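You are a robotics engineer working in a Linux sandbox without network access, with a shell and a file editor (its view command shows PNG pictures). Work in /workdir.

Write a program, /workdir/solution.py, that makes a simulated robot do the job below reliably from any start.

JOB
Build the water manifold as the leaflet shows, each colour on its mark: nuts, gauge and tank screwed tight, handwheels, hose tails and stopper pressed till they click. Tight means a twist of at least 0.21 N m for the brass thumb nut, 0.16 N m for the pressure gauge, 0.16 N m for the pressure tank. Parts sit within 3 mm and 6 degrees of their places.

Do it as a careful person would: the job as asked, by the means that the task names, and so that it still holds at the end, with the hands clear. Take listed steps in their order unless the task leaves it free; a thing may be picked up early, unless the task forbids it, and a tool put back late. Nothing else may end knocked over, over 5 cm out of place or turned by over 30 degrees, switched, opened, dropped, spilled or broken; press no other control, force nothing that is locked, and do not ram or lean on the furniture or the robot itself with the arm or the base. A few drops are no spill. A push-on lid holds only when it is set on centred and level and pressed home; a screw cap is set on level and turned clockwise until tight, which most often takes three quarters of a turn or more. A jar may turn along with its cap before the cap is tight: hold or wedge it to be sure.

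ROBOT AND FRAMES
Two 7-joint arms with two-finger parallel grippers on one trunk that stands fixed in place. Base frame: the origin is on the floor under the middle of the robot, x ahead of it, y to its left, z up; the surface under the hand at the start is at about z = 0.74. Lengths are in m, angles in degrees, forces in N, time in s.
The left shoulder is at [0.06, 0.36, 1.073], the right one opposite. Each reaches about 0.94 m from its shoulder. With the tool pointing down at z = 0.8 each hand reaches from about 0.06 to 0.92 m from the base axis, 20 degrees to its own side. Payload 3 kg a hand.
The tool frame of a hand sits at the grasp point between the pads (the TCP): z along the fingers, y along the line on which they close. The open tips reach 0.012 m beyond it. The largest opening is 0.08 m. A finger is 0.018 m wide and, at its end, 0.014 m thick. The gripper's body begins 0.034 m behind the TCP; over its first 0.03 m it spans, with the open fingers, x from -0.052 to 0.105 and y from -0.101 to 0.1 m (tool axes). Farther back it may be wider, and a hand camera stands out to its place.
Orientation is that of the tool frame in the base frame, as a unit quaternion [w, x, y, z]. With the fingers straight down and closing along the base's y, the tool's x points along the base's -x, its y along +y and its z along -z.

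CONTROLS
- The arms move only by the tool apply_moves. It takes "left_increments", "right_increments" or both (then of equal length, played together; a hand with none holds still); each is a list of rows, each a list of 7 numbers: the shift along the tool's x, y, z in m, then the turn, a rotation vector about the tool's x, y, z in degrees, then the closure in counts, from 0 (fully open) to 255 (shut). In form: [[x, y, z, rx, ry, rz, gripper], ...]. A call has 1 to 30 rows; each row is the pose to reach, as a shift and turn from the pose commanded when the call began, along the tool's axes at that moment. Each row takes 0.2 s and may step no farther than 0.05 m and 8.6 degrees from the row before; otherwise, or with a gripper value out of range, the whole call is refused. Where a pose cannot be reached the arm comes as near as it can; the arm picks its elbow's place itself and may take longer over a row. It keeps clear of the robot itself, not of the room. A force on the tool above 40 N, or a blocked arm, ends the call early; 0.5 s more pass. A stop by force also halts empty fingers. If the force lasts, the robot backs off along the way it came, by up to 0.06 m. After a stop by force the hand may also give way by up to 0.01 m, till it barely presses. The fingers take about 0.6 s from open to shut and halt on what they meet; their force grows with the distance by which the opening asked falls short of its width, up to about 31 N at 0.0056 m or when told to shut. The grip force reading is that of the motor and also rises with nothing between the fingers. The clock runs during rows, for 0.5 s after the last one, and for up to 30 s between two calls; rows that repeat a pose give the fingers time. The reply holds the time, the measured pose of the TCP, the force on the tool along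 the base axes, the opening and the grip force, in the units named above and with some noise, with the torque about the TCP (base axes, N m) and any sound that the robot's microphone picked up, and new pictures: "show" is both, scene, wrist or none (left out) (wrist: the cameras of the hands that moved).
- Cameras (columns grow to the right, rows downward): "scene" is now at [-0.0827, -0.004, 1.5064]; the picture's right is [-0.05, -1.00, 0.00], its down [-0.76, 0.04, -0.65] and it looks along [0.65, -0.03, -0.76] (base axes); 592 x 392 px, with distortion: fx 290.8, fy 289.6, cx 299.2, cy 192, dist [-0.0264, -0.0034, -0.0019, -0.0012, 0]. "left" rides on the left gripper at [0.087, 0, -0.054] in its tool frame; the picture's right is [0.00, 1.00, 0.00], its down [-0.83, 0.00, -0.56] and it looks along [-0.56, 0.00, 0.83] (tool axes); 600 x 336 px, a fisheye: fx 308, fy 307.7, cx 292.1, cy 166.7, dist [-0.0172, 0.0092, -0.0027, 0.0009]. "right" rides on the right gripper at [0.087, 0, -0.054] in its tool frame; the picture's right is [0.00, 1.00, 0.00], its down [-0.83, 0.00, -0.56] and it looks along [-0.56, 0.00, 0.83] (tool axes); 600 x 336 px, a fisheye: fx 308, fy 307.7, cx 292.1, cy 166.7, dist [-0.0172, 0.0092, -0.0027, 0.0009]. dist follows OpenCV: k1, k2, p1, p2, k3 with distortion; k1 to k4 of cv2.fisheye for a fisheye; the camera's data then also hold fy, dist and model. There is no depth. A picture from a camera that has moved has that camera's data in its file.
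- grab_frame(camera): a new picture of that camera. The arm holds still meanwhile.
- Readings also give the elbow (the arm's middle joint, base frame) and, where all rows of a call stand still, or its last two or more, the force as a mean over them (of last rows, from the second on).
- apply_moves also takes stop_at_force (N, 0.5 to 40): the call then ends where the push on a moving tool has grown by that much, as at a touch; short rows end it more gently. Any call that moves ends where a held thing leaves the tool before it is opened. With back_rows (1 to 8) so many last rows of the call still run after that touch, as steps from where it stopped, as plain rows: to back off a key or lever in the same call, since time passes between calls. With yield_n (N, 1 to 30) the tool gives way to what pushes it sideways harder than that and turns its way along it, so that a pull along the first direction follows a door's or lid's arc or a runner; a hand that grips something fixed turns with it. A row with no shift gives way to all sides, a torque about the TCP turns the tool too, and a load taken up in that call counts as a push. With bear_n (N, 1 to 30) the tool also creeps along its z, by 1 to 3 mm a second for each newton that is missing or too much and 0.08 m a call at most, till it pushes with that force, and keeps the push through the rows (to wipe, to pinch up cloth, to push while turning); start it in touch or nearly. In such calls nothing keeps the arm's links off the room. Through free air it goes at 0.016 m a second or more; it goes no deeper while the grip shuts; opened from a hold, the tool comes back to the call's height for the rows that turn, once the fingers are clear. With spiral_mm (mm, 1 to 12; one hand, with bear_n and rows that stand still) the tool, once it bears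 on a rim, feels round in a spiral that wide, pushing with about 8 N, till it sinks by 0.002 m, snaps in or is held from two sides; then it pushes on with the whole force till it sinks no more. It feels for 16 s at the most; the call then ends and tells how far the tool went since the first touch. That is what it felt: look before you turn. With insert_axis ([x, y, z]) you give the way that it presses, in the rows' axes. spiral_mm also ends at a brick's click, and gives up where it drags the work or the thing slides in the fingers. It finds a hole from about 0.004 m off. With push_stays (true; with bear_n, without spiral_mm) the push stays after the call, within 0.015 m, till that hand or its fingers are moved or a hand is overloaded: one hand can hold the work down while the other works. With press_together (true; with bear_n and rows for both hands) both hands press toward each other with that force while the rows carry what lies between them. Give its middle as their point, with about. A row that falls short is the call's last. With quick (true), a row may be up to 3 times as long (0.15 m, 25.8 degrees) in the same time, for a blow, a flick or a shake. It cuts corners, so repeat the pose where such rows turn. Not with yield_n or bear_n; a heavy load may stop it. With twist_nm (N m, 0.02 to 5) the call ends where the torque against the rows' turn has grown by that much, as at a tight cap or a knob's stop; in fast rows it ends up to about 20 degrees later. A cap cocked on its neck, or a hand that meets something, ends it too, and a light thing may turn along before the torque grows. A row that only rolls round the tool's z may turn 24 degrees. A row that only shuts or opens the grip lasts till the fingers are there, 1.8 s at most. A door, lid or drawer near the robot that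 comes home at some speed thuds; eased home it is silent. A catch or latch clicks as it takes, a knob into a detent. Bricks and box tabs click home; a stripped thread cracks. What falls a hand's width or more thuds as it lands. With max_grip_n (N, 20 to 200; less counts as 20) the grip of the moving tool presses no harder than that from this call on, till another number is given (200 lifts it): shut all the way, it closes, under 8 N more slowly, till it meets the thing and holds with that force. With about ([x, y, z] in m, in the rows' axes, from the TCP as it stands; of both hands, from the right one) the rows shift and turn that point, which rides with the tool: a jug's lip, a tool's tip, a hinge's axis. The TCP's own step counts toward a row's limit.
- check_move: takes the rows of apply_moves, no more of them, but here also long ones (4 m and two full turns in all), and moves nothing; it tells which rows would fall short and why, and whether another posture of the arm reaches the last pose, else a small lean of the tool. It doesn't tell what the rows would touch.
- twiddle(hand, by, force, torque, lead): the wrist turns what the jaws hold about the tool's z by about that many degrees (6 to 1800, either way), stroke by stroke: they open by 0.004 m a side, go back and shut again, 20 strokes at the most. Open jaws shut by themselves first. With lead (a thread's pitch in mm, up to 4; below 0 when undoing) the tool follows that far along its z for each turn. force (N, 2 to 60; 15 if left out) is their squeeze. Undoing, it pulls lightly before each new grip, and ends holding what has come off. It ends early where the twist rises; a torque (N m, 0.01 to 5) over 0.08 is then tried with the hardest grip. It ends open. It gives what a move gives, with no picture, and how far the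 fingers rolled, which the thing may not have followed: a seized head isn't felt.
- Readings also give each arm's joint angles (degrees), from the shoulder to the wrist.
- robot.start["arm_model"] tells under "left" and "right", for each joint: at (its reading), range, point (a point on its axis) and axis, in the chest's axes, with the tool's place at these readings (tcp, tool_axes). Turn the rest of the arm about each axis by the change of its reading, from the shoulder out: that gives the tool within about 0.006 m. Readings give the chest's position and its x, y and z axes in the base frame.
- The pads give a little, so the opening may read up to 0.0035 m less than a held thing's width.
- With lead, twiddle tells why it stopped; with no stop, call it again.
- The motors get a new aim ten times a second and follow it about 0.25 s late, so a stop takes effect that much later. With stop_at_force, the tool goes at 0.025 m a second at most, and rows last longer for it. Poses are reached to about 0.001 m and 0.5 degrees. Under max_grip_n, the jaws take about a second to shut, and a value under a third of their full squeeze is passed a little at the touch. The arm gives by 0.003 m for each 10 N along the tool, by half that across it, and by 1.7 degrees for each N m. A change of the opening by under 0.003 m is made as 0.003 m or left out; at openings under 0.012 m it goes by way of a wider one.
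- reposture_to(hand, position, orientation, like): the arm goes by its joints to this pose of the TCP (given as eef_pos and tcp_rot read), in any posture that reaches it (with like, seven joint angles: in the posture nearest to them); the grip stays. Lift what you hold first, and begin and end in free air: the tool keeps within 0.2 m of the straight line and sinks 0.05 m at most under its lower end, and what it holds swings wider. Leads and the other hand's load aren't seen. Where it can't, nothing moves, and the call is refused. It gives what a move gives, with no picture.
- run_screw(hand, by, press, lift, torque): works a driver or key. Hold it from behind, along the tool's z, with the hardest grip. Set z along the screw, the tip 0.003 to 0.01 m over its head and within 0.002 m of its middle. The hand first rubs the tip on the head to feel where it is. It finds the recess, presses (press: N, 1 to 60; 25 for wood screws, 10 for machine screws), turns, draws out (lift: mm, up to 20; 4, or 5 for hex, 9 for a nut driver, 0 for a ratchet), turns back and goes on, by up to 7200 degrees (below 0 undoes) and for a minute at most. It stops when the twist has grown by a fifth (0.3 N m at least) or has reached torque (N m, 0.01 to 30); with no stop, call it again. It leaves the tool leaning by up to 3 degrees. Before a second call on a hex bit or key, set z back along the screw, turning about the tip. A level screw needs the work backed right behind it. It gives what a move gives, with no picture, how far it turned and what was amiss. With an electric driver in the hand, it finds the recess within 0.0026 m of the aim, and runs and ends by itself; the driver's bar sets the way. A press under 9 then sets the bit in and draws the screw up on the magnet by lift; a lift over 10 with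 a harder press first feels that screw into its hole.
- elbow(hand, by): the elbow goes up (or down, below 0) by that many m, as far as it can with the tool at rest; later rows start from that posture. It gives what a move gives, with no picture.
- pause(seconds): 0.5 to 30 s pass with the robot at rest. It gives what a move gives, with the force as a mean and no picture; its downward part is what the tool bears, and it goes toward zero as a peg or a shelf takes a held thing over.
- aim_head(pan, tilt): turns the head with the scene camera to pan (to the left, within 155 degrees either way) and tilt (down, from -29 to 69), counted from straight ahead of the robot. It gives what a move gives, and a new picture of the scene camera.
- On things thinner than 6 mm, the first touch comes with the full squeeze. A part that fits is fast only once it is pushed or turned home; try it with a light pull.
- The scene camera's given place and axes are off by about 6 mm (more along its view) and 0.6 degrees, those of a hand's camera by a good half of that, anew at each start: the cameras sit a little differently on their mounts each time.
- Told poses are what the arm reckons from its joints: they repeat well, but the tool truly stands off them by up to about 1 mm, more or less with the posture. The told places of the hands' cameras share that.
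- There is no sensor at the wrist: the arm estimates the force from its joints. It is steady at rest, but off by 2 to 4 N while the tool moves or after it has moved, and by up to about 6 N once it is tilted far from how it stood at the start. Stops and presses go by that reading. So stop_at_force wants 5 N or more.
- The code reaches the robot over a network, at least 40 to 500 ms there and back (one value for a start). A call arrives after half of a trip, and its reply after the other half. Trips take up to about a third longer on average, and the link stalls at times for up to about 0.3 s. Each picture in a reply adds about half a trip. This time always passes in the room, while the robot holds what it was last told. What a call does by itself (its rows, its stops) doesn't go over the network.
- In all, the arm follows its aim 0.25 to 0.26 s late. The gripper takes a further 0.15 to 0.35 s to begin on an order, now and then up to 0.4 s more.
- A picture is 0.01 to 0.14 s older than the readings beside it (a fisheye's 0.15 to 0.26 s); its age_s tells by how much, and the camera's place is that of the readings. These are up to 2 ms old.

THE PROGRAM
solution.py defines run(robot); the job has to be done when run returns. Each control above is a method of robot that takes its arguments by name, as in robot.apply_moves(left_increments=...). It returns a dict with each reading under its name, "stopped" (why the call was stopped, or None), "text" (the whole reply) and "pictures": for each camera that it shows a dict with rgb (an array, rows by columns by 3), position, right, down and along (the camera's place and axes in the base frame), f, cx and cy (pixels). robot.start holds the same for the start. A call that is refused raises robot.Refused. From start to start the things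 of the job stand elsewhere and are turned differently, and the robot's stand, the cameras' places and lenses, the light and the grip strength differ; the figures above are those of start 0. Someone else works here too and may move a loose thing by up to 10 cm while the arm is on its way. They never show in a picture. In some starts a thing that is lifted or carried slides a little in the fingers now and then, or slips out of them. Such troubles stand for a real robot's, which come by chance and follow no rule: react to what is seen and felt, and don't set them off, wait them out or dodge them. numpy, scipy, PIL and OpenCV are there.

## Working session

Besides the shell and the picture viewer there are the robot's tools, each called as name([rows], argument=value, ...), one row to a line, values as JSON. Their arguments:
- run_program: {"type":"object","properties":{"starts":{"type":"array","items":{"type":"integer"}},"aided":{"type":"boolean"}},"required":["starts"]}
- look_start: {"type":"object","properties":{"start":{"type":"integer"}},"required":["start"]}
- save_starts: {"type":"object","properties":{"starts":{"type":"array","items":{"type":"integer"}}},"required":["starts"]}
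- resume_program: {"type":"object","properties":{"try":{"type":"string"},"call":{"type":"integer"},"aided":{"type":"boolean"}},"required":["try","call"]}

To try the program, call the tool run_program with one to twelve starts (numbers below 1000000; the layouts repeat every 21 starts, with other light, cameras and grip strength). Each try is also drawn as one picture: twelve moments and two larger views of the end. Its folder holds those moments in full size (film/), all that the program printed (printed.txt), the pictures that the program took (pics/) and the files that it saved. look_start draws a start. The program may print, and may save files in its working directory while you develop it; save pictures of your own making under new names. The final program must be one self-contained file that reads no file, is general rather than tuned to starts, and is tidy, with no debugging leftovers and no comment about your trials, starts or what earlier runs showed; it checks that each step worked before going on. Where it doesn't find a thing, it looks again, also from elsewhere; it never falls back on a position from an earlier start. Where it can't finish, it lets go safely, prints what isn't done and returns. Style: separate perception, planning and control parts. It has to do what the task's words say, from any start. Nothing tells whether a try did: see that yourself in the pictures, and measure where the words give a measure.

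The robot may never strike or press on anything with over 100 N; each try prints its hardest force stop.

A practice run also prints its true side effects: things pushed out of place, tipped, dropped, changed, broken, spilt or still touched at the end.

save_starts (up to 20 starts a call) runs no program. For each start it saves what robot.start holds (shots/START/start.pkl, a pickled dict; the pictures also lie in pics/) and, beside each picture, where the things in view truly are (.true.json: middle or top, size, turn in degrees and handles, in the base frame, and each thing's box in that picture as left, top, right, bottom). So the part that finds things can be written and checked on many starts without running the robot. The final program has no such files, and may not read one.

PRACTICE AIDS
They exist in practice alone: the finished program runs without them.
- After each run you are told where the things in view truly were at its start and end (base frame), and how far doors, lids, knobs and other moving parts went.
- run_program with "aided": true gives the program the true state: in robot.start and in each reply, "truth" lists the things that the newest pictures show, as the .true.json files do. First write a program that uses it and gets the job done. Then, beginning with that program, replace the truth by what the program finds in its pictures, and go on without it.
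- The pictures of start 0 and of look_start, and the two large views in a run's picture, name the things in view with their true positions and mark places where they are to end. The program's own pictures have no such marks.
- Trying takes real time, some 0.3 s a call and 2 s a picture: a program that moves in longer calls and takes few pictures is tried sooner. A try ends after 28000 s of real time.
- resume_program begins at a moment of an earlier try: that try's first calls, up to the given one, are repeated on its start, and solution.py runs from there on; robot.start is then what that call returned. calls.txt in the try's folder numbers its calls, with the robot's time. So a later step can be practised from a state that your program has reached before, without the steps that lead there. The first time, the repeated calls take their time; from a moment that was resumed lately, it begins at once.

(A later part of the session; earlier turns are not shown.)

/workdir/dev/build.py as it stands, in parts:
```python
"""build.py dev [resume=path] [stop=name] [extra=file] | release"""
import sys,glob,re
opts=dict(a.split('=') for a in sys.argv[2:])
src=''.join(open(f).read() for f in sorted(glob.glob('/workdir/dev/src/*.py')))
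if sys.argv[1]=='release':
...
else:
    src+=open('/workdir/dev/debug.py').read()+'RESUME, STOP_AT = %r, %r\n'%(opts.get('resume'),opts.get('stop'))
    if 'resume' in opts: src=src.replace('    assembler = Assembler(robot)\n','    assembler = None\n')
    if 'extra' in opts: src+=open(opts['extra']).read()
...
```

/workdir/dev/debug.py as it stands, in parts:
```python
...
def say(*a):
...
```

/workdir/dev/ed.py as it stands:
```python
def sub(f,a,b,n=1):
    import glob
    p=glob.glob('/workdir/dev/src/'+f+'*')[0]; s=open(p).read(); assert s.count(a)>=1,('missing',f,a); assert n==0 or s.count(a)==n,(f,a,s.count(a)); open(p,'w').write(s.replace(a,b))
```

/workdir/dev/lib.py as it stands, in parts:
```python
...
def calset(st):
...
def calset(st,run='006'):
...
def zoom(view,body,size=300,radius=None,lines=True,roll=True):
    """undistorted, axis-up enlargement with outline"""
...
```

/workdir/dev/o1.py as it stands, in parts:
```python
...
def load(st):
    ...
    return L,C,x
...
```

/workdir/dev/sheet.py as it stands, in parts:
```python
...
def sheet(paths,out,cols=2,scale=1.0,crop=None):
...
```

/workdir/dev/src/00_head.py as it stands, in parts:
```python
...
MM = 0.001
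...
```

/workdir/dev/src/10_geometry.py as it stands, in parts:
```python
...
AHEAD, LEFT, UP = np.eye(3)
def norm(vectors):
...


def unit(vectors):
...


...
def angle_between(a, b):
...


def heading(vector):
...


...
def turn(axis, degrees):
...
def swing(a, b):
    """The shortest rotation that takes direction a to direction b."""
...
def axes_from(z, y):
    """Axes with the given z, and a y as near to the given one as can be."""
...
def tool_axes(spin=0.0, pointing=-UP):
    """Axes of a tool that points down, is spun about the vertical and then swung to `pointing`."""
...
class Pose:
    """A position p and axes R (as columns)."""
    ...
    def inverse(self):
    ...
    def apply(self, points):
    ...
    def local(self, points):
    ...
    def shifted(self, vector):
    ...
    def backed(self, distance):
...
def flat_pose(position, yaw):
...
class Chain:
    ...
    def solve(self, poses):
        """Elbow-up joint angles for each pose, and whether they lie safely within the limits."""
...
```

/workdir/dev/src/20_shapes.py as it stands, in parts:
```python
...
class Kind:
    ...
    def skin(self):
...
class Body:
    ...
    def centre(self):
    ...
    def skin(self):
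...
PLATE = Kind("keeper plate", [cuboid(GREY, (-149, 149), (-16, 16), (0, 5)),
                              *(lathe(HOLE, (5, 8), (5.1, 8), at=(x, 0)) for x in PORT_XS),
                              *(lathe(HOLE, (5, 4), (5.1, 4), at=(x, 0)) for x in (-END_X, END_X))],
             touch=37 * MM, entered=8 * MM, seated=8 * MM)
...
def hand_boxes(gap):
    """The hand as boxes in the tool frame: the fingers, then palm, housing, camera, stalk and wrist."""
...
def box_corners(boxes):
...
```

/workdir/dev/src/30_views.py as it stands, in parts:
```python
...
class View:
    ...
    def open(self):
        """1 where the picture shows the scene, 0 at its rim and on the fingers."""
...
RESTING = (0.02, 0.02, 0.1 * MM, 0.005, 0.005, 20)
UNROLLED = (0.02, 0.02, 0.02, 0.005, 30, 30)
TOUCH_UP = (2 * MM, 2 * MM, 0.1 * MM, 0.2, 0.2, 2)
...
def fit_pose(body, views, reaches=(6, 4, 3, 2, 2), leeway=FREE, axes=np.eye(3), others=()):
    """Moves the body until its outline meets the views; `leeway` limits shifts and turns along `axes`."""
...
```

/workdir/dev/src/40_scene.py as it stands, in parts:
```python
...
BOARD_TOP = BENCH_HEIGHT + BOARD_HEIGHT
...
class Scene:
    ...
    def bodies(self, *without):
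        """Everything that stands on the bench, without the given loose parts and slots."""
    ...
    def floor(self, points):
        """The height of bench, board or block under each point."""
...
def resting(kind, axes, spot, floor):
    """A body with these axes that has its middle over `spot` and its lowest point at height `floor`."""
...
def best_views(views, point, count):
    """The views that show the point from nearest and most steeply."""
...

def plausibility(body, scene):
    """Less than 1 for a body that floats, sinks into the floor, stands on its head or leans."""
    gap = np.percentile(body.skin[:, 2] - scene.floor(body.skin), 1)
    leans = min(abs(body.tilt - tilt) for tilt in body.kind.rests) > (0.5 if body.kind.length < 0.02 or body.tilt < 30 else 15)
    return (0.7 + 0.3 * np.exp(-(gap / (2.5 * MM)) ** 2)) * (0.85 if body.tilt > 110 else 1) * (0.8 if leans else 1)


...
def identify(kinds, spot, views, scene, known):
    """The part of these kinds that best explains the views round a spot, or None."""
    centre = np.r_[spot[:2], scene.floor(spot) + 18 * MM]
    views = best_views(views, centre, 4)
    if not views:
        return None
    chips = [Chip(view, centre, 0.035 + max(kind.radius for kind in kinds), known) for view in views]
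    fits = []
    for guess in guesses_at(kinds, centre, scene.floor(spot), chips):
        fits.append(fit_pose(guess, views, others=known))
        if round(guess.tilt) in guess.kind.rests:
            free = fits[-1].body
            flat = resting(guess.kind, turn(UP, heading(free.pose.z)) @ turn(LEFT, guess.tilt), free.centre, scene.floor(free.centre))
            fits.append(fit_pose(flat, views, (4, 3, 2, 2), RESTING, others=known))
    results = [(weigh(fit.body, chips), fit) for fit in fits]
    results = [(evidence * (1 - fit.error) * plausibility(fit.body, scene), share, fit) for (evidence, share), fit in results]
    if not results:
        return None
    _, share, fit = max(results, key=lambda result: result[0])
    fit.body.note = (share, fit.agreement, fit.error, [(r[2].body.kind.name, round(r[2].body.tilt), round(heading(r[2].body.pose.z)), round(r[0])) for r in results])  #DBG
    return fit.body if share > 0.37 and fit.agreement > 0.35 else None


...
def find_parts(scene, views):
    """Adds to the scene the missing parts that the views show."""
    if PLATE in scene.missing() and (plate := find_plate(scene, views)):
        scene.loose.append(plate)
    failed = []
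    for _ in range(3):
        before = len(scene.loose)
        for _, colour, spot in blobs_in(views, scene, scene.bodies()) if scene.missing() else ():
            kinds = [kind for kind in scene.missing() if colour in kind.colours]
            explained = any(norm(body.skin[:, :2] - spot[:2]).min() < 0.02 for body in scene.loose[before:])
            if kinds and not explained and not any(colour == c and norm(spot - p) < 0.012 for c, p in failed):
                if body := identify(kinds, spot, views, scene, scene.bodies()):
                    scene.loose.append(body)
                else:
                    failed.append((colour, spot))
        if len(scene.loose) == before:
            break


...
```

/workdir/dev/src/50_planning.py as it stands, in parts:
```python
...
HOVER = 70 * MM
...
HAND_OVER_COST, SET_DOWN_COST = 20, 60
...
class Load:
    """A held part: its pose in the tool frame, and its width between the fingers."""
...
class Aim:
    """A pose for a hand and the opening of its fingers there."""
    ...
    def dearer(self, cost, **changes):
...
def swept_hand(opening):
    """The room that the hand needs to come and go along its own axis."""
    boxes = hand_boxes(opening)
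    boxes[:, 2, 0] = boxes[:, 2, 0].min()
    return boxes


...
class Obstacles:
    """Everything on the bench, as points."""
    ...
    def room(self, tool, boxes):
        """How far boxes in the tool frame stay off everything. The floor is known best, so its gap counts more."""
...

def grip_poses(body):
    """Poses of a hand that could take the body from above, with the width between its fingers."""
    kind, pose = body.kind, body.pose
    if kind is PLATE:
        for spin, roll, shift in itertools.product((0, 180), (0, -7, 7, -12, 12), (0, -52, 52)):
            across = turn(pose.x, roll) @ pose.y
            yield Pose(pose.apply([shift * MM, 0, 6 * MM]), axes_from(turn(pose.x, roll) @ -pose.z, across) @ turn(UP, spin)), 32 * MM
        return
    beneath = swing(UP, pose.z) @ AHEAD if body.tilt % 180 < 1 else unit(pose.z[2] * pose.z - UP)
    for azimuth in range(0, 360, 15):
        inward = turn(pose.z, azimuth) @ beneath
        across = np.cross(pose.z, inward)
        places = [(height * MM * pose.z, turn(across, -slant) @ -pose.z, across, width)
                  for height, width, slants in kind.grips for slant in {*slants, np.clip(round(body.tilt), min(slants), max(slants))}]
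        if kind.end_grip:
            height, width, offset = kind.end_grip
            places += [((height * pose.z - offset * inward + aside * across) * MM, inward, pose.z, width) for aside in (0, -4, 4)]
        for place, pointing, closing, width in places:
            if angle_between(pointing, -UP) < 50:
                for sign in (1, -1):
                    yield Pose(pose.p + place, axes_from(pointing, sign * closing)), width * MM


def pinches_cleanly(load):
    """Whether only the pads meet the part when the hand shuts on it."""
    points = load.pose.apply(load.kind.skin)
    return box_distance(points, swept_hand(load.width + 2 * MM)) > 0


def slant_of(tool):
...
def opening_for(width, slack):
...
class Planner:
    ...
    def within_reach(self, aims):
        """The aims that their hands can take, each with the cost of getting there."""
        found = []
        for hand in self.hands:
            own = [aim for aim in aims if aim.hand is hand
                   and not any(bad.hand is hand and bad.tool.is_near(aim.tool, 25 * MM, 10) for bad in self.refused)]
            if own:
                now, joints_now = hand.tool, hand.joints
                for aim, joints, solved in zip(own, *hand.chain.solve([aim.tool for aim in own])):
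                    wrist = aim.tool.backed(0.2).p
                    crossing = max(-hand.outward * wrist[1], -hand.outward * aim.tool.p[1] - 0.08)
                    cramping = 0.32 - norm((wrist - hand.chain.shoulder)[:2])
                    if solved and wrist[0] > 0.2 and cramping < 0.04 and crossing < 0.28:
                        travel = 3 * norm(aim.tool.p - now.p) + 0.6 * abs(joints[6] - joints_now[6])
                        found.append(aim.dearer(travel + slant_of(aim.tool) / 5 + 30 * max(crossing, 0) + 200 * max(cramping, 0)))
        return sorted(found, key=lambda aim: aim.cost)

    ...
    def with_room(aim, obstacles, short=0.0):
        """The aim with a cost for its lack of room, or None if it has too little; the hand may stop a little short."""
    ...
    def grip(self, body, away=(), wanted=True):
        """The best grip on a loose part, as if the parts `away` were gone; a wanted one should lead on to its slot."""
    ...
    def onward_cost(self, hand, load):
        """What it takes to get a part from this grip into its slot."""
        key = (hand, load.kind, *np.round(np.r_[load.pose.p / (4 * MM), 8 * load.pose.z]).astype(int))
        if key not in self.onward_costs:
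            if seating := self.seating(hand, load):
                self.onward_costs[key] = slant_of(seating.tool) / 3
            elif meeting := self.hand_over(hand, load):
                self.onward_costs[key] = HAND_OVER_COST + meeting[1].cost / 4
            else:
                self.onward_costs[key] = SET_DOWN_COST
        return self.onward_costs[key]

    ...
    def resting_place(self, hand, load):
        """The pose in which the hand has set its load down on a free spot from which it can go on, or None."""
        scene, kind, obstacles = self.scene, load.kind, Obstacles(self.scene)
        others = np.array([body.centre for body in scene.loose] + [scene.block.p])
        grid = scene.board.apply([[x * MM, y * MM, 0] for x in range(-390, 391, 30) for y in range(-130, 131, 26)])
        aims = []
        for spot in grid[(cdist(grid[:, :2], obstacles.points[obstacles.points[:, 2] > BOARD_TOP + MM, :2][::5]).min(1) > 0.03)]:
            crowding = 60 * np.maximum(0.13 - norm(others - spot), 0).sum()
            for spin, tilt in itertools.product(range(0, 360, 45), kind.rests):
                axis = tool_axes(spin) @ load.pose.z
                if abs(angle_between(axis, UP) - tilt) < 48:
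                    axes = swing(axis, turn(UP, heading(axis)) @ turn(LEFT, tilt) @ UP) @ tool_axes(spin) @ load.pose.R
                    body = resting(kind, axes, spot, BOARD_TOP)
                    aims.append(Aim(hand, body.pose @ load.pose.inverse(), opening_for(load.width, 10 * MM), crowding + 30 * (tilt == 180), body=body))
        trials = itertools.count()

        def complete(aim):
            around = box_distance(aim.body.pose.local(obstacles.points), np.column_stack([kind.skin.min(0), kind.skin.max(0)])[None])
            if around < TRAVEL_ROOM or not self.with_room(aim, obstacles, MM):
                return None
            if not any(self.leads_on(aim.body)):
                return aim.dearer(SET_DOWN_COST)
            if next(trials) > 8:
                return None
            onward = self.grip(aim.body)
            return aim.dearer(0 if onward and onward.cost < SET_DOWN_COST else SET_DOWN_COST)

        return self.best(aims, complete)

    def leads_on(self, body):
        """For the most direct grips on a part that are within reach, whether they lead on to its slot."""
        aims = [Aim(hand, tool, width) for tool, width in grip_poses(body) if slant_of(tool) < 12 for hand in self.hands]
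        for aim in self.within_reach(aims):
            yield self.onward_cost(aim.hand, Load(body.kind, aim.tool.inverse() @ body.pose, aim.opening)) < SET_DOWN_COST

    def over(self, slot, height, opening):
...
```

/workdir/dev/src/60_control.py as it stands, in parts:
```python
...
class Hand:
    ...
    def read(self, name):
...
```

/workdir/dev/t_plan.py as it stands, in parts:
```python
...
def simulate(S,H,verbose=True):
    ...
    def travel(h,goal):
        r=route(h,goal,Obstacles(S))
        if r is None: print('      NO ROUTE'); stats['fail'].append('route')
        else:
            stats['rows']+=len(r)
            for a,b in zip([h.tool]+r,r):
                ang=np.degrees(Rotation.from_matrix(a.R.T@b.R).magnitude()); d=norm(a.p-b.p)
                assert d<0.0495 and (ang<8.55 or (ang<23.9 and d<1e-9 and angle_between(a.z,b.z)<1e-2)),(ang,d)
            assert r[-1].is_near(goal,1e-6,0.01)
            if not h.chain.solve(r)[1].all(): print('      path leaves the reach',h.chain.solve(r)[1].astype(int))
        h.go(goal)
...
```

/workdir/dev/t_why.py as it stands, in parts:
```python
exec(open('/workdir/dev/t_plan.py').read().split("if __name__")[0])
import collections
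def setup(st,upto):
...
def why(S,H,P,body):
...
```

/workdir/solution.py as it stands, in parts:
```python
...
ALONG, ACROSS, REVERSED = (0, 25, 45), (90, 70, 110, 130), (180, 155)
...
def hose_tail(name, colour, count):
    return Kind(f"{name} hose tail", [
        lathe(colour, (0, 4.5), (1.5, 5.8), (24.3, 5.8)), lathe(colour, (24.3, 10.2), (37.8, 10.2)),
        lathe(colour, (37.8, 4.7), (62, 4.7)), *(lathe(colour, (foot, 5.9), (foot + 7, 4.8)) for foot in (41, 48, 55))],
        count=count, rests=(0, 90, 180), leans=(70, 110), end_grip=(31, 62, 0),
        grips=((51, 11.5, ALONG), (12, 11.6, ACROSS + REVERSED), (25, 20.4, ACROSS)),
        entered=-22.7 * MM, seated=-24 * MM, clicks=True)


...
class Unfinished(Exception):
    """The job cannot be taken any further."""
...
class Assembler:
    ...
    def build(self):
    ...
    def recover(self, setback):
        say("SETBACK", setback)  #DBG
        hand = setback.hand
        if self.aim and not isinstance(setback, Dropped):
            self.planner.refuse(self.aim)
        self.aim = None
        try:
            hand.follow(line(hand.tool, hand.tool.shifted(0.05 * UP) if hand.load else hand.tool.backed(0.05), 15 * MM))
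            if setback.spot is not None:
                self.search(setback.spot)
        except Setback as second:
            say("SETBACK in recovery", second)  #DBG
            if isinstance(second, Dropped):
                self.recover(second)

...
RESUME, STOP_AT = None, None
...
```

```bash
cd /workdir; export OMP_NUM_THREADS=1; python3 - <<'E'
exec(open('/workdir/dev/ed.py').read())
sub('40','''                if body := identify(kinds, spot, views, scene, scene.bodies()):
                    scene.loose.append(body)
''','''                body = identify(kinds, spot, views, scene, scene.bodies())
                if body and norm((body.centre - spot)[:2]) > 0.015:
                    body = identify(kinds, body.centre, views, scene, scene.bodies())
                if body:
                    scene.loose.append(body)
''')
sub('50','''            crowding = 60 * np.maximum(0.13 - norm(others - spot), 0).sum()
''','''            crowding = 60 * (np.maximum(0.13 - norm(others - spot), 0).sum() + max(abs(spot[1]) - 0.18, 0))
''')
sub('50','''            if not any(self.leads_on(aim.body)):
                return aim.dearer(SET_DOWN_COST)
            if next(trials) > 8:
                return None
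            onward = self.grip(aim.body)
            return aim.dearer(0 if onward and onward.cost < SET_DOWN_COST else SET_DOWN_COST)
''','''            return aim if next(trials) > 150 or self.leads_on(aim.body, obstacles) else aim.dearer(SET_DOWN_COST)
''')
sub('50','''    def leads_on(self, body):
        """For the most direct grips on a part that are within reach, whether they lead on to its slot."""
        aims = [Aim(hand, tool, width) for tool, width in grip_poses(body) if slant_of(tool) < 12 for hand in self.hands]
        for aim in self.within_reach(aims):
            yield self.onward_cost(aim.hand, Load(body.kind, aim.tool.inverse() @ body.pose, aim.opening)) < SET_DOWN_COST
''','''    def leads_on(self, body, obstacles):
        """Whether a nearly upright hand can take the part in a grip that leads on to its slot."""
        aims = [Aim(hand, tool, opening_for(width, 16 * MM), load=Load(body.kind, tool.inverse() @ body.pose, width))
                for tool, width in grip_poses(body) if slant_of(tool) < 12 for hand in self.hands]
        return any(self.with_room(aim, obstacles, 8 * MM) and self.onward_cost(aim.hand, aim.load) < SET_DOWN_COST
                   for aim in self.within_reach(aims))
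''')
s=open('/workdir/dev/t_plan.py').read()
s=s.replace("print('      NO ROUTE')","print('      NO ROUTE',h.side,h.tool.p,goal.p,Obstacles(S).room(h.tool,hand_boxes(h.gap)),Obstacles(S).room(goal,hand_boxes(h.gap)))").replace("print('      path leaves the reach',h.chain.solve(r)[1].astype(int))","J,ok=h.chain.solve(r); print('      path leaves the reach',h.side,h.tool.p,goal.p,ok.astype(int),np.degrees(J[~ok][len(J[~ok])//2]).round())")
open('/workdir/dev/t_plan.py','w').write(s)
E
(python3 dev/t_det.py 15 | cut -c1-200; python3 dev/t_plan.py q 15 5 6) > /tmp/d1.txt 2>&1 &  python3 dev/t_plan.py q 3 16 9 > /tmp/d2.txt 2>&1; wait; cat /tmp/d1.txt /tmp/d2.txt | cut -c1-420
```

```text
board 0.59
leaflet 0.81
plate 0.78 0.86 [ 0.38 -0.16  0.76] 0.026095037330101906
== 15 t 24.9 missing [] min share 0.62 ag 0.46
  thumb nut        d=[ 0.4 -0.2 -0.3] tilt 0/0 yaw -154/142 sh 0.88 ag 0.46 er 0.71 [('nut', 1, -157, 392), ('nut', 0, -154, 410), ('nut', 175, -64, 274), ('nut', 180, -62, 248), ('nut', 149, -143, 26
== 15
  thumb nut        0.9s pick  t0 slant 25 R (0.31 -0.37 0.757) spin 0 tilt 25 open 45 cost 18 | seat R (0.48 -0.29 0.835) spin 7 tilt 25 open 43 cost 6
  blue hose tail   4.8s pick  t90 slant 90 R (0.45 -0.54 0.763) spin 20 tilt 0 open 21 cost 32 | over R (0.42 0.00 0.950) spin 90 tilt 45 open 22 cost 0 > L (0.42 0.03 0.975) spin 90 tilt 45 open 26 cost 0 | seat L (0.54 -0.08 0.827) spin 16 tilt 0 open 26 cost 3
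  blue hose tail   8.0s pick  t90 slant 70 R (0.79 -0.48 0.758) spin 95 tilt 20 open 28 cost 77 | rest t90 R (0.41 0.07 0.767) spin 90 tilt 20 open 22 cost 6 | pick  t90 slant 90 L (0.41 0.07 0.763) spin -90 tilt 0 open 28 cost 26 | over L (0.42 0.00 0.950) spin -90 tilt 45 open 22 cost 0 > R (0.42 -0.03 0.975) spin -90 tilt 45 open 26 cost 0 | seat R (0.54 -0.13 0.827) spin -29 tilt 0 open 26 cost 1
  red handwheel    1.5s pick  t40 slant 25 R (0.31 -0.08 0.765) spin -179 tilt 15 open 49 cost 23 | seat R (0.48 -0.24 0.847) spin 41 tilt 25 open 47 cost 6
  pressure tank    9.1s pick  t92 slant 92 R (0.59 -0.38 0.772) spin -65 tilt 0 open 66 cost 63 | rest t90 R (0.43 0.12 0.774) spin 90 tilt 2 open 60 cost 7 | pick  t90 slant 90 L (0.43 0.12 0.774) spin -90 tilt 0 open 66 cost 26 | over L (0.42 0.00 0.950) spin -90 tilt 45 open 60 cost 0 > R (0.42 -0.02 0.971) spin -90 tilt 45 open 64 cost 0 | seat R (0.54 -0.29 0.881) spin 89 tilt 0 open 64 cost 2
   {'ho': 5, 'relay': 2, 'fail': [], 'rows': 610} 42s
== 5
  blue hose tail   9.5s pick  t90 slant 90 R (0.35 -0.33 0.763) spin -5 tilt 0 open 78 cost 78 | rest t90 R (0.40 -0.17 0.763) spin 0 tilt 0 open 72 cost 1 | pick  t90 slant 70 R (0.40 -0.15 0.767) spin -90 tilt 20 open 28 cost 37 | over R (0.43 0.00 0.950) spin 90 tilt 35 open 22 cost 4 > L (0.43 0.03 0.980) spin -90 tilt 35 open 26 cost 4 | seat L (0.55 0.09 0.830) spin -135 tilt 0 open 26 cost 1
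    [(array([ 0.31, -0.39,  0.75]), np.float64(97.08219829732467), np.float64(-133.39937693818294))]
  blue hose tail   1.0s NO GRIP
      NO ROUTE right [ 0.54 -0.4   1.22] [ 0.46 -0.44  0.83] 0.015 -0.015724008491000085
  blue handwheel   2.1s pick  t41 slant 25 R (0.46 -0.42 0.762) spin -74 tilt 18 open 49 cost 21 | seat R (0.49 0.04 0.844) spin 41 tilt 25 open 47 cost 7
  pressure tank    9.7s pick  t92 slant 92 R (0.64 -0.15 0.775) spin -73 tilt 0 open 59 cost 27 | over R (0.43 0.00 0.950) spin 90 tilt 46 open 60 cost 0 > L (0.43 0.02 0.969) spin 90 tilt 46 open 64 cost 0 | seat L (0.55 -0.12 0.881) spin 7 tilt 0 open 64 cost 4
   {'ho': 4, 'relay': 1, 'fail': ['blue hose tail', 'route'], 'rows': 496} 42s
== 6
      path leaves the reach left [0.72 0.21 0.79] [ 0.63 -0.22  0.86] [1 1 1 1 1 1 1 1 1 1 1 1 1 0 0] [ 42.  60.   0.  60.  28.  51. 104.]
  thumb nut        3.8s pick  t0 slant 25 L (0.72 0.21 0.766) spin 30 tilt 25 open 45 cost 20 | seat L (0.63 -0.22 0.835) spin 78 tilt 25 open 43 cost 11
  thumb nut        1.2s pick  t46 slant 45 R (0.73 -0.54 0.763) spin -81 tilt 11 open 45 cost 75 | NO REST
  pressure tank    11.4s pick  t90 slant 90 R (0.81 -0.19 0.787) spin -1 tilt 0 open 80 cost 65 | rest t90 R (0.51 0.09 0.796) spin 135 tilt 0 open 79 cost 5 | pick  t90 slant 90 L (0.51 0.10 0.778) spin -135 tilt 0 open 66 cost 27 | over L (0.50 0.00 0.950) spin -90 tilt 45 open 60 cost 0 > R (0.50 -0.02 0.968) spin -90 tilt 45 open 64 cost 0 | seat R (0.61 0.05 0.881) spin 113 tilt 0 open 64 cost 3
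   {'ho': 5, 'relay': 1, 'fail': ['thumb nut'], 'rows': 545} 47s
== 3
  blue cartridge   2.5s pick  t81 slant 81 R (0.45 -0.41 0.755) spin -93 tilt 0 open 32 cost 32 | over R (0.42 0.00 0.950) spin 90 tilt 41 open 33 cost 0 > L (0.42 0.02 0.974) spin -90 tilt 41 open 25 cost 0 | seat L (0.43 0.07 0.820) spin -150 tilt 0 open 25 cost 0
  red cartridge    0.9s pick  t0 slant 25 L (0.32 0.43 0.796) spin -135 tilt 25 open 27 cost 21 | seat L (0.43 -0.04 0.822) spin -138 tilt 25 open 25 cost 7
      path leaves the reach left [ 0.44 -0.02  0.87] [0.31 0.04 0.84] [1 1 1 1 1 1 1 1 0 0 0 0 0 0 0] [  50.    2.    0.  151.    6.   23. -220.]
      path leaves the reach left [0.32 0.04 0.79] [0.43 0.04 0.86] [0 0 0 0 0 1 1 1 1 1 1 1 1 1 1] [  48.    2.    0.  152.   -6.   23. -213.]
  blue hose tail   3.9s pick  t89 slant 110 R (0.31 -0.14 0.767) spin 127 tilt 21 open 28 cost 40 | over R (0.42 0.00 0.950) spin -90 tilt 55 open 22 cost 0 > L (0.42 0.04 0.965) spin -90 tilt 55 open 26 cost 0 | seat L (0.49 0.07 0.827) spin -170 tilt 0 open 26 cost 0
    [(array([0.31, 0.32, 0.76]), np.float64(80.62749301323626), np.float64(2.5777840241987215))]
  blanking stopper 2.3s NO GRIP
  red handwheel    1.5s pick  t18 slant 18 R (0.26 0.27 0.758) spin -4 tilt 5 open 49 cost 23 | seat R (0.43 -0.04 0.843) spin -77 tilt 18 open 47 cost 5
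      path leaves the reach right [ 0.59 -0.09  0.8 ] [0.42 0.   0.95] [1 1 0 0 0 0 1 1 1 1 1 1 1 1 1 1] [  33.   15.    0.  132.   35.   27. -205.]
   {'ho': 5, 'relay': 0, 'fail': ['blanking stopper'], 'rows': 533} 46s
== 16
      path leaves the reach right [ 0.41 -0.1   0.87] [ 0.3  -0.08  0.84] [1 1 1 1 1 1 0 0 0] [  44.    2.    0.  160.  -15.   15. -207.]
      path leaves the reach right [ 0.31 -0.08  0.79] [0.41 0.03 0.86] [0 0 0 0 0 1 1 1 1 1 1 1 1 1 1] [  48.    0.    0.  155.   -7.   23. -213.]
      NO ROUTE right [ 0.54 -0.4   1.22] [ 0.33 -0.44  0.83] 0.015 -0.006953045987127093
  thumb nut        1.3s pick  t0 slant 25 R (0.31 -0.41 0.766) spin -60 tilt 25 open 45 cost 19 | seat R (0.41 -0.16 0.835) spin 14 tilt 25 open 43 cost 6
  blue hose tail   8.4s pick  t91 slant 90 R (0.48 -0.31 0.764) spin 75 tilt 1 open 21 cost 32 | over R (0.42 0.00 0.950) spin 90 tilt 45 open 22 cost 0 > L (0.42 0.03 0.975) spin 90 tilt 45 open 26 cost 0 | seat L (0.47 0.05 0.827) spin 27 tilt 0 open 26 cost 1
  blue hose tail   4.8s pick  t89 slant 90 R (0.45 -0.39 0.763) spin -1 tilt 1 open 17 cost 42 | over R (0.42 0.00 0.950) spin 90 tilt 45 open 22 cost 0 > L (0.42 0.03 0.975) spin 90 tilt 45 open 26 cost 0 | seat L (0.47 0.00 0.827) spin 19 tilt 0 open 26 cost 0
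  red hose tail    6.2s pick  t90 slant 70 L (0.26 0.18 0.764) spin -48 tilt 25 open 28 cost 32 | over L (0.42 0.00 0.950) spin -90 tilt 35 open 22 cost 6 > R (0.42 -0.03 0.982) spin 90 tilt 35 open 26 cost 6 | seat R (0.47 -0.05 0.830) spin 144 tilt 0 open 26 cost 1
  blanking stopper 3.9s pick  t79 slant 110 L (0.27 0.37 0.766) spin -43 tilt 31 open 37 cost 87 | rest t79 L (0.31 0.04 0.766) spin -180 tilt 31 open 31 cost 7 | pick  t79 slant 79 L (0.29 0.04 0.764) spin 0 tilt 0 open 28 cost 32 | over L (0.42 0.00 0.950) spin -90 tilt 40 open 22 cost 10 > R (0.42 -0.02 0.967) spin 90 tilt 40 open 35 cost 10 | seat R (0.47 -0.10 0.817) spin 150 tilt 0 open 35 cost 1
      NO ROUTE right [0.41 0.05 0.89] [ 0.5  -0.48  0.83] 0.015 -0.017477616246305172
  blue handwheel   1.8s pick  t41 slant 25 R (0.50 -0.46 0.763) spin -75 tilt 18 open 49 cost 25 | seat R (0.41 -0.00 0.846) spin 50 tilt 25 open 47 cost 6
   {'ho': 7, 'relay': 1, 'fail': ['route', 'route'], 'rows': 604} 53s
== 9
      path leaves the reach right [ 0.54 -0.4   1.22] [ 0.47 -0.36  0.84] [1 1 1 1 1 1 1 1 1 1 1 1 0] [  0.   6.   0. 155.   2.  19. 104.]
  red hose tail    5.5s pick  t90 slant 130 L (0.58 0.07 0.765) spin 58 tilt 40 open 36 cost 43 | over L (0.50 0.00 0.950) spin 90 tilt 65 open 30 cost 0 > R (0.50 -0.03 0.956) spin -0 tilt 65 open 26 cost 0 | seat R (0.65 -0.20 0.827) spin 68 tilt 0 open 26 cost 1
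      path leaves the reach left [0.52 0.12 0.79] [0.5  0.   0.95] [0 0 0 0 0 0 1 1 1 1 1 1 1 1 1 1 1] [  30.   20.    0.  129.   21.   32. -205.]
  blanking stopper 8.1s pick  t79 slant 79 L (0.71 0.29 0.755) spin -30 tilt 0 open 37 cost 69 | rest t79 L (0.51 0.13 0.764) spin -45 tilt 0 open 31 cost 1 | pick  t79 slant 90 L (0.52 0.12 0.766) spin 135 tilt 11 open 28 cost 37 | over L (0.50 0.00 0.950) spin -90 tilt 45 open 22 cost 3 > R (0.50 -0.03 0.964) spin -90 tilt 45 open 35 cost 3 | seat R (0.65 -0.25 0.817) spin -44 tilt 0 open 35 cost 1
  red handwheel    0.9s pick  t40 slant 25 L (0.77 0.23 0.762) spin -12 tilt 17 open 49 cost 22 | seat L (0.58 -0.25 0.846) spin -59 tilt 25 open 47 cost 12
      path leaves the reach right [ 0.78 -0.1   0.78] [0.5  0.   0.95] [1 1 1 1 1 0 0 0 1 1 1 1 1 1 1 1 1 1 1 1 1 1 1 1 1 1] [  30.   29.    0.  114.   61.   13. -206.]
  pressure gauge   2.9s pick  t79 slant 110 R (0.78 -0.10 0.758) spin -176 tilt 31 open 33 cost 41 | over R (0.50 0.00 0.950) spin -90 tilt 55 open 27 cost 3 > L (0.50 0.03 0.960) spin -90 tilt 55 open 55 cost 3 | seat L (0.64 -0.04 0.844) spin -54 tilt 0 open 55 cost 3
  pressure tank    12.2s pick  t91 slant 91 R (0.74 -0.23 0.774) spin 132 tilt 0 open 66 cost 64 | rest t90 R (0.54 0.09 0.774) spin 90 tilt 1 open 60 cost 65 | pick  t90 slant 110 L (0.54 0.09 0.774) spin -90 tilt 20 open 66 cost 31 | over L (0.50 0.00 0.950) spin 90 tilt 55 open 60 cost 3 > R (0.50 -0.03 0.969) spin 90 tilt 55 open 64 cost 3 | seat R (0.65 -0.31 0.885) spin 132 tilt 0 open 64 cost 1
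   {'ho': 6, 'relay': 2, 'fail': [], 'rows': 672} 49s
```

```bash
cd /workdir; export OMP_NUM_THREADS=1; python3 - <<'E'
exec(open('/workdir/dev/ed.py').read())
sub('50','boxes[:, 2, 0] = boxes[:, 2, 0].min()','boxes[:, 2, 0] = boxes[:, 2, 0].min() - HOVER')
s=open('/workdir/dev/src/50_planning.py').read()
a=s.index('def grip_poses(body):'); b=s.index('def pinches_cleanly')
s=s[:a]+'''def plate_grips(pose):
    for roll, shift in itertools.product((0, -7, 7, -12, 12), (0, -52, 52)):
        yield pose.apply([shift * MM, 0, 6 * MM]), turn(pose.x, roll) @ -pose.z, turn(pose.x, roll) @ pose.y, 32


def side_grips(body):
    pose = body.pose
    beneath = swing(UP, pose.z) @ AHEAD if body.tilt % 180 < 1 else unit(pose.z[2] * pose.z - UP)
    for azimuth in range(0, 360, 15):
        closing = np.cross(pose.z, turn(pose.z, azimuth) @ beneath)
        for height, width, slants in body.kind.grips:
            for slant in {*slants, np.clip(round(body.tilt), min(slants), max(slants))}:
                yield pose.p + height * MM * pose.z, turn(closing, -slant) @ -pose.z, closing, width


def end_grips(body):
    if body.kind.end_grip and 50 < body.tilt < 130:
        (height, width, offset), axis = body.kind.end_grip, body.pose.z
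        closing = unit(axis * [1, 1, 0]) if abs(axis[2]) < 0.25 else axis
        for roll, aside in itertools.product(range(-45, 46, 15), (0, -4, 4)):
            pointing = turn(closing, roll) @ unit(closing[2] * closing - UP)
            place = body.pose.p + (height * axis - offset * pointing + aside * np.cross(closing, pointing)) * MM
            yield place, pointing, closing, width + 15 * norm(closing - axis)


def grip_poses(body):
    """Poses of a hand that could take the body from above, with the width between its fingers."""
    grips = plate_grips(body.pose) if body.kind is PLATE else [*side_grips(body), *end_grips(body)]
    return [(Pose(place, axes_from(pointing, sign * closing)), width * MM)
            for place, pointing, closing, width in grips if -pointing[2] > np.cos(np.radians(50)) for sign in (1, -1)]


def ways_to_rest(load):
    """The load resting at the origin on a level top, in each way that keeps the hand clear of that top."""
    axis, corners = tool_axes() @ load.pose.z, box_corners(hand_boxes(load.width + 10 * MM)).reshape(-1, 3)
    bodies = [resting(load.kind, swing(axis, turn(UP, heading(axis)) @ turn(LEFT, tilt) @ UP) @ tool_axes() @ load.pose.R, (0, 0), 0)
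              for tilt in load.kind.rests if abs(angle_between(axis, UP) - tilt) < 48]
    return [body for body in bodies if body.pose.apply(load.pose.local(corners))[:, 2].min() > 0]


'''+s[b:]
open('/workdir/dev/src/50_planning.py','w').write(s)
sub('50','''                self.onward_costs[key] = SET_DOWN_COST
''','''                self.onward_costs[key] = SET_DOWN_COST if ways_to_rest(load) else 3 * SET_DOWN_COST
''')
sub('50','''            for spin, tilt in itertools.product(range(0, 360, 45), kind.rests):
                axis = tool_axes(spin) @ load.pose.z
                if abs(angle_between(axis, UP) - tilt) < 48:
                    axes = swing(axis, turn(UP, heading(axis)) @ turn(LEFT, tilt) @ UP) @ tool_axes(spin) @ load.pose.R
                    body = resting(kind, axes, spot, BOARD_TOP)
                    aims.append(Aim(hand, body.pose @ load.pose.inverse(), opening_for(load.width, 10 * MM), crowding + 30 * (tilt == 180), body=body))
''','''            for way in ways:
                body = Body(kind, way.shifted(spot))
                aims.append(Aim(hand, body.pose @ grip, opening_for(load.width, 10 * MM), crowding + 30 * (body.tilt > 170), body=body))
''')
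sub('50','''        aims = []
        for spot in grid[''','''        ways = [flat_pose((0, 0, 0), spin) @ body.pose for body in ways_to_rest(load) for spin in range(0, 360, 45)]
        aims, grip = [], load.pose.inverse()
        for spot in grid[''')
sub('50','''                for aim, joints, solved in zip(own, *hand.chain.solve([aim.tool for aim in own])):
                    wrist = aim.tool.backed(0.2).p
''','''                _, solved_there = hand.chain.solve([aim.tool for aim in own])
                for aim, there, joints, short in zip(own, solved_there, *hand.chain.solve([aim.tool.backed(HOVER) for aim in own])):
                    wrist = aim.tool.backed(0.2).p
''')
sub('50','if solved and wrist[0]','if there and short and wrist[0]')
sub('40','''        fits.append(fit_pose(guess, views, others=known))
        if round(guess.tilt) in guess.kind.rests:
            free = fits[-1].body
''','''        fits.append(fit_pose(guess, views, others=known))
        free = fits[-1].body
        if (gap := floor_gap(free, scene)) < -MM:
            fits[-1] = fit_pose(Body(free.kind, free.pose.shifted(-gap * UP)), views, (4, 3, 2, 2), AT_HEIGHT, others=known)
        if round(guess.tilt) in guess.kind.rests:
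''')
sub('40','''def plausibility(body, scene):
    """Less than 1 for a body that floats, sinks into the floor, stands on its head or leans."""
    gap = np.percentile(body.skin[:, 2] - scene.floor(body.skin), 1)
''','''def floor_gap(body, scene):
    return np.percentile(body.skin[:, 2] - scene.floor(body.skin), 1)


def plausibility(body, scene):
    """Less than 1 for a body that floats, sinks into the floor, stands on its head or leans."""
    gap = floor_gap(body, scene)
''')
sub('30','UNROLLED =','AT_HEIGHT = (0.02, 0.02, 0.1 * MM, 5, 5, 20)\nUNROLLED =')
E
(python3 dev/t_det.py 5 9| cut -c1-200; python3 dev/t_plan.py q 5 6) > /tmp/d1.txt 2>&1 &  python3 dev/t_plan.py q 3 16 0 1 > /tmp/d2.txt 2>&1; wait; cat /tmp/d1.txt /tmp/d2.txt | cut -c1-420
```

```text
board 0.53
leaflet 0.77
plate 0.73 0.87 [0.39 0.01 0.76] 0.05136879676154287
== 5 t 25.8 missing [] min share 0.67 ag 0.64
board 0.56
leaflet 0.79
plate 0.79 0.72 [ 0.48 -0.18  0.76] 0.07742506053986964
== 9 t 24.6 missing [] min share 0.58 ag 0.65
== 5
  blue hose tail   5.8s pick  t90 slant 90 R (0.35 -0.33 0.763) spin -5 tilt 0 open 78 cost 80 | rest t90 R (0.40 -0.17 0.763) spin 0 tilt 0 open 72 cost 1 | pick  t90 slant 70 R (0.40 -0.15 0.767) spin -90 tilt 20 open 28 cost 37 | over R (0.43 0.00 0.950) spin 90 tilt 35 open 22 cost 4 > L (0.43 0.03 0.980) spin -90 tilt 35 open 26 cost 4 | seat L (0.55 0.09 0.830) spin -135 tilt 0 open 26 cost 1
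    [(array([ 0.32, -0.39,  0.75]), np.float64(98.85963317401409), np.float64(-134.95369823504595))]
  blue hose tail   0.5s NO GRIP
  blue handwheel   1.4s pick  t41 slant 45 R (0.46 -0.42 0.764) spin 104 tilt 11 open 49 cost 73 | rest t0 R (0.39 -0.17 0.767) spin 135 tilt 45 open 43 cost 11 | pick  t0 slant 0 R (0.40 -0.17 0.764) spin 45 tilt 0 open 49 cost 3 | seat R (0.49 0.04 0.843) spin 55 tilt 0 open 47 cost 2
   {'ho': 4, 'relay': 2, 'fail': ['blue hose tail'], 'rows': 521} 30s
== 6
      path leaves the reach left [0.72 0.21 0.79] [ 0.63 -0.22  0.86] [1 1 1 1 1 1 1 1 1 1 1 1 1 0 0] [ 42.  60.   0.  60.  28.  51. 104.]
  thumb nut        5.1s pick  t0 slant 25 L (0.72 0.21 0.766) spin 30 tilt 25 open 45 cost 20 | seat L (0.63 -0.22 0.835) spin 78 tilt 25 open 43 cost 11
  thumb nut        3.9s pick  t46 slant 45 R (0.73 -0.54 0.763) spin 78 tilt 11 open 45 cost 75 | rest t0 R (0.51 -0.14 0.768) spin 135 tilt 45 open 39 cost 11 | pick  t0 slant 0 R (0.51 -0.14 0.768) spin 0 tilt 0 open 45 cost 5 | seat R (0.67 0.05 0.837) spin 9 tilt 0 open 43 cost 2
  pressure tank    9.3s pick  t90 slant 90 R (0.81 -0.19 0.787) spin -1 tilt 0 open 80 cost 65 | rest t90 R (0.51 0.09 0.796) spin 135 tilt 0 open 79 cost 5 | pick  t90 slant 90 L (0.51 0.10 0.778) spin -135 tilt 0 open 66 cost 27 | over L (0.50 0.00 0.950) spin -90 tilt 45 open 60 cost 0 > R (0.50 -0.02 0.968) spin -90 tilt 45 open 64 cost 0 | seat R (0.61 0.05 0.881) spin 113 tilt 0 open 64 cost 3
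   {'ho': 5, 'relay': 2, 'fail': [], 'rows': 587} 47s
== 3
  blue cartridge   3.7s pick  t81 slant 81 R (0.45 -0.41 0.755) spin -93 tilt 0 open 32 cost 32 | over R (0.42 0.00 0.950) spin 90 tilt 41 open 33 cost 0 > L (0.42 0.02 0.974) spin -90 tilt 41 open 25 cost 0 | seat L (0.43 0.07 0.820) spin -150 tilt 0 open 25 cost 0
  red cartridge    0.8s pick  t0 slant 25 L (0.32 0.43 0.796) spin -135 tilt 25 open 27 cost 20 | seat L (0.43 -0.04 0.822) spin -138 tilt 25 open 25 cost 7
  blue hose tail   4.0s pick  t89 slant 110 R (0.31 -0.14 0.767) spin 127 tilt 21 open 28 cost 40 | over R (0.42 0.00 0.950) spin -90 tilt 55 open 22 cost 0 > L (0.42 0.04 0.965) spin -90 tilt 55 open 26 cost 0 | seat L (0.49 0.07 0.827) spin -170 tilt 0 open 26 cost 0
  blanking stopper 6.5s pick  t81 slant 81 R (0.31 0.32 0.766) spin 93 tilt 15 open 56 cost 88 | rest t79 R (0.31 -0.13 0.765) spin 90 tilt 2 open 50 cost 2 | pick  t79 slant 79 R (0.30 -0.14 0.764) spin 2 tilt 0 open 28 cost 31 | over R (0.42 0.00 0.950) spin 90 tilt 40 open 22 cost 10 > L (0.42 0.02 0.967) spin -90 tilt 40 open 35 cost 10 | seat L (0.49 -0.04 0.817) spin -149 tilt 0 open 35 cost 2
  red handwheel    1.7s pick  t18 slant 18 R (0.26 0.27 0.758) spin 176 tilt 5 open 49 cost 24 | seat R (0.43 -0.04 0.843) spin 118 tilt 18 open 47 cost 5
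      path leaves the reach right [ 0.59 -0.09  0.8 ] [0.42 0.   0.95] [1 1 0 0 0 0 1 1 1 1 1 1 1 1 1 1] [  33.   15.    0.  132.   35.   27. -205.]
   {'ho': 6, 'relay': 1, 'fail': [], 'rows': 602} 53s
== 16
  thumb nut        0.9s pick  t0 slant 25 R (0.31 -0.41 0.766) spin 45 tilt 25 open 45 cost 20 | seat R (0.41 -0.16 0.835) spin 59 tilt 25 open 43 cost 6
  blue hose tail   5.7s pick  t91 slant 90 R (0.48 -0.31 0.764) spin 75 tilt 1 open 21 cost 32 | over R (0.42 0.00 0.950) spin 90 tilt 45 open 22 cost 0 > L (0.42 0.03 0.975) spin 90 tilt 45 open 26 cost 0 | seat L (0.47 0.05 0.827) spin 27 tilt 0 open 26 cost 1
  blue hose tail   3.5s pick  t89 slant 89 R (0.45 -0.39 0.763) spin -1 tilt 0 open 17 cost 42 | over R (0.42 0.00 0.950) spin 90 tilt 45 open 22 cost 0 > L (0.42 0.03 0.975) spin 90 tilt 45 open 26 cost 0 | seat L (0.47 0.00 0.827) spin 19 tilt 0 open 26 cost 0
  red hose tail    3.9s pick  t90 slant 70 L (0.26 0.18 0.764) spin -48 tilt 25 open 28 cost 32 | over L (0.42 0.00 0.950) spin -90 tilt 35 open 22 cost 6 > R (0.42 -0.03 0.982) spin 90 tilt 35 open 26 cost 6 | seat R (0.47 -0.05 0.830) spin 144 tilt 0 open 26 cost 1
  blanking stopper 3.0s pick  t79 slant 110 L (0.27 0.37 0.766) spin -43 tilt 31 open 37 cost 87 | rest t79 L (0.31 0.04 0.766) spin 180 tilt 31 open 31 cost 8 | pick  t79 slant 79 L (0.29 0.04 0.764) spin -0 tilt 0 open 28 cost 32 | over L (0.42 0.00 0.950) spin -90 tilt 40 open 22 cost 10 > R (0.42 -0.02 0.967) spin 90 tilt 40 open 35 cost 10 | seat R (0.47 -0.10 0.817) spin 150 tilt 0 open 35 cost 1
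  blue handwheel   1.7s pick  t41 slant 41 R (0.50 -0.46 0.763) spin 81 tilt 10 open 49 cost 73 | rest t0 R (0.32 -0.17 0.767) spin 135 tilt 41 open 43 cost 10 | pick  t0 slant 0 R (0.32 -0.17 0.764) spin 45 tilt 0 open 49 cost 3 | seat R (0.41 0.00 0.843) spin 50 tilt 0 open 47 cost 1
   {'ho': 7, 'relay': 2, 'fail': [], 'rows': 627} 44s
== 0
  blue hose tail   3.4s pick  t90 slant 110 R (0.55 -0.38 0.767) spin 49 tilt 20 open 28 cost 36 | over R (0.47 0.00 0.950) spin -90 tilt 55 open 22 cost 0 > L (0.47 0.04 0.966) spin -90 tilt 55 open 26 cost 0 | seat L (0.59 0.07 0.827) spin -165 tilt 0 open 26 cost 1
  blue hose tail   5.4s pick pressure tank t92 slant 92 R (0.69 -0.35 0.774) spin 35 tilt 0 open 66 cost 4 | rest t90 R (0.49 -0.28 0.774) spin 90 tilt 2 open 60 cost 7 | pick  t90 slant 90 R (0.66 -0.37 0.763) spin -74 tilt 0 open 28 cost 29 | over R (0.47 0.00 0.950) spin 90 tilt 45 open 22 cost 0 > L (0.47 0.03 0.975) spin 90 tilt 45 open 26 cost 0 | seat L (0.59 0.02 0.827) spin 30 tilt 0 open 26 cost 1
  blue handwheel   2.3s pick  t41 slant 0 R (0.36 -0.06 0.764) spin -164 tilt 41 open 49 cost 16 | seat R (0.52 0.01 0.846) spin 83 tilt 0 open 47 cost 1
   {'ho': 5, 'relay': 1, 'fail': [], 'rows': 559} 33s
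== 1
      path leaves the reach left [0.41 0.32 0.79] [0.49 0.   0.95] [1 0 0 0 0 1 1 1 1 1 1 1 1 1] [  24.    4.    0.  153.   48.   22. -199.]
  red handwheel    2.3s pick  t35 slant 25 L (0.39 0.15 0.761) spin 13 tilt 12 open 49 cost 20 | seat L (0.55 -0.05 0.844) spin 44 tilt 25 open 47 cost 6
   {'ho': 5, 'relay': 0, 'fail': [], 'rows': 523} 36s
```

```bash
cd /workdir; export OMP_NUM_THREADS=1; cat > /tmp/t2.py <<'E'
exec(open('/workdir/dev/t_why.py').read().split("if __name__=='__main__':\n    ims")[0])
S,H,P=setup(5,'tail'); b=min(S.loose,key=lambda b:norm(b.centre[:2]-(0.32,-0.39))); im=why(S,H,P,b)
S.loose=[b]; why(S,H,P,b)
L,V,B,C=calset(5); vs=best_views(V,b.centre,3)
print([t for t in L[0]['truth'] if 'tail' in t['name']],b.centre*1000)
sheet([im]+[zoom(v,b,400,0.07,True,False) for v in vs],'/workdir/v/a.png',4)
E
python3 /tmp/t2.py
```

```text
blue hose tail [ 0.32 -0.39  0.75] tilt 99 yaw -135 low -0.5 under []
  poses 332 in reach 67
   room -1.6 r 130 34 12 7.5 True -2.3
   room -1.7 r 110 11 12 7.5 True -1.7
   room -3.6 r 130 34 20 7.5 True -2.9
   room -100.1 r 70 41 12 0 False -18.3
   room -102.8 r 70 41 12 0 False -18.3
  -> None
blue hose tail [ 0.32 -0.39  0.75] tilt 99 yaw -135 low -0.5 under []
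  poses 332 in reach 67
   room -1.6 r 130 34 12 7.5 True -2.3
   room -1.7 r 110 11 12 7.5 True -1.7
   room -3.6 r 130 34 20 7.5 True -2.9
   room -100.1 r 70 41 12 0 False -18.3
   room -102.8 r 70 41 12 0 False -18.3
  -> None
[{'name': 'hose tail', 'centre': [0.348, -0.332, 0.759], 'size': [0.021, 0.021, 0.062], 'yaw': -5.0, 'tilt': 90, 'foot_top_z': [0.747, 0.772]}, {'name': 'hose tail', 'centre': [0.314, -0.385, 0.751], 'size': [0.021, 0.021, 0.062], 'yaw': 129.0, 'tilt': 98, 'foot_top_z': [0.732, 0.77]}, {'name': 'hose tail', 'centre': [0.32, 0.085, 0.751], 'size': [0.021, 0.021, 0.062], 'yaw': 116.0, 'tilt': 79, 'foot_top_z': [0.733, 0.77]}] [ 315.11 -385.82  750.43]
```

View /workdir/v/a.png

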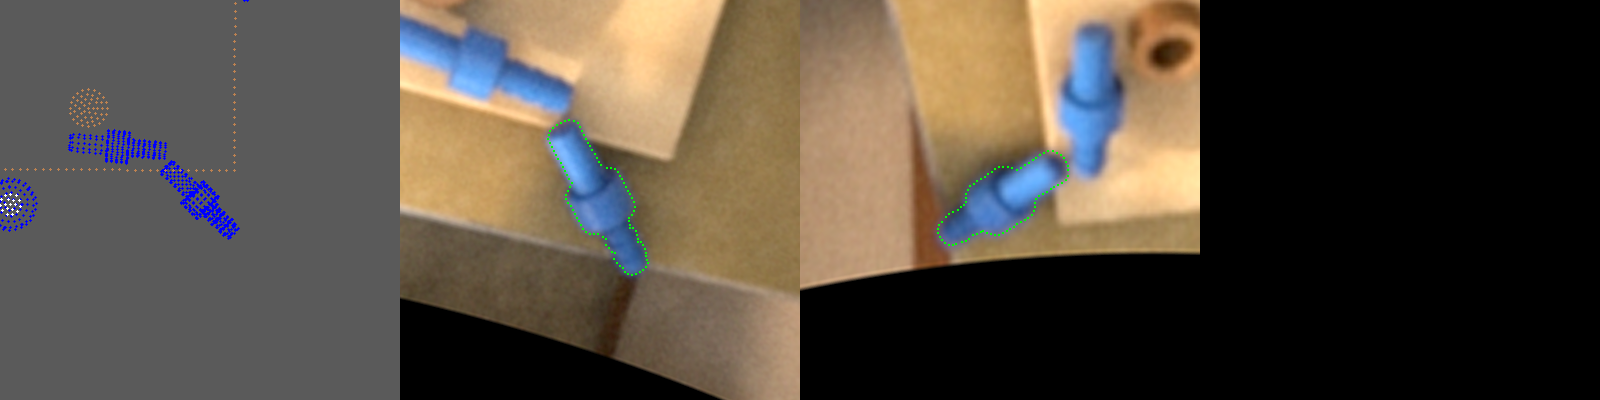

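```bash
cd /workdir; export OMP_NUM_THREADS=1; python3 - <<'E'
exec(open('/workdir/dev/ed.py').read())
sub('20','(25, 20.4, ACROSS)),','(25, 20.4, ACROSS), (34, 20.4, ACROSS)),')
sub('60','''        say("SETBACK", setback)  #DBG
''','''        count_setback(setback)  #DBG
''')
s=open('/workdir/dev/debug.py').read()
s+='''SETBACKS = [0]
def count_setback(setback):
    say('SETBACK', setback); SETBACKS[0] += 1
    if SETBACKS[0] > MAXSET: raise Unfinished('too many setbacks (dev)')
'''
open('/workdir/dev/debug.py','w').write(s)
s=open('/workdir/dev/build.py').read()
s=s.replace("'RESUME, STOP_AT = %r, %r\\n'%(opts.get('resume'),opts.get('stop'))","'RESUME, STOP_AT, MAXSET = %r, %r, %s\\n'%(opts.get('resume'),opts.get('stop'),opts.get('maxset',99))")
open('/workdir/dev/build.py','w').write(s)
E
python3 dev/t_plan.py q 5 | cut -c1-300; python3 dev/build.py dev maxset=2; tail -3 solution.py
```

```text
== 5
  blue hose tail   4.2s pick  t90 slant 130 R (0.35 -0.34 0.767) spin 85 tilt 40 open 36 cost 46 | over R (0.43 0.00 0.950) spin -90 tilt 65 open 30 cost 9 > L (0.43 0.02 0.952) spin -0 tilt 65 open 26 cost 9 | seat L (0.55 0.09 0.830) spin -90 tilt 0 open 26 cost 1
    [(array([ 0.32, -0.39,  0.75]), np.float64(98.85963317401409), np.float64(-134.95369823504595))]
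  blue hose tail   1.1s NO GRIP
  blue handwheel   1.8s pick  t41 slant 45 R (0.46 -0.42 0.764) spin 104 tilt 11 open 49 cost 73 | rest t0 R (0.39 -0.17 0.767) spin 135 tilt 45 open 43 cost 11 | pick  t0 slant 0 R (0.40 -0.17 0.764) spin 45 tilt 0 open 49 cost 3 | seat R (0.49 0.04 0.843) spin 55 tilt 0 open 47 cost 2
   {'ho': 4, 'relay': 1, 'fail': ['blue hose tail'], 'rows': 532} 36s
2049 lines
    say('SETBACK', setback); SETBACKS[0] += 1
    if SETBACKS[0] > MAXSET: raise Unfinished('too many setbacks (dev)')
RESUME, STOP_AT, MAXSET = None, None, 2
```

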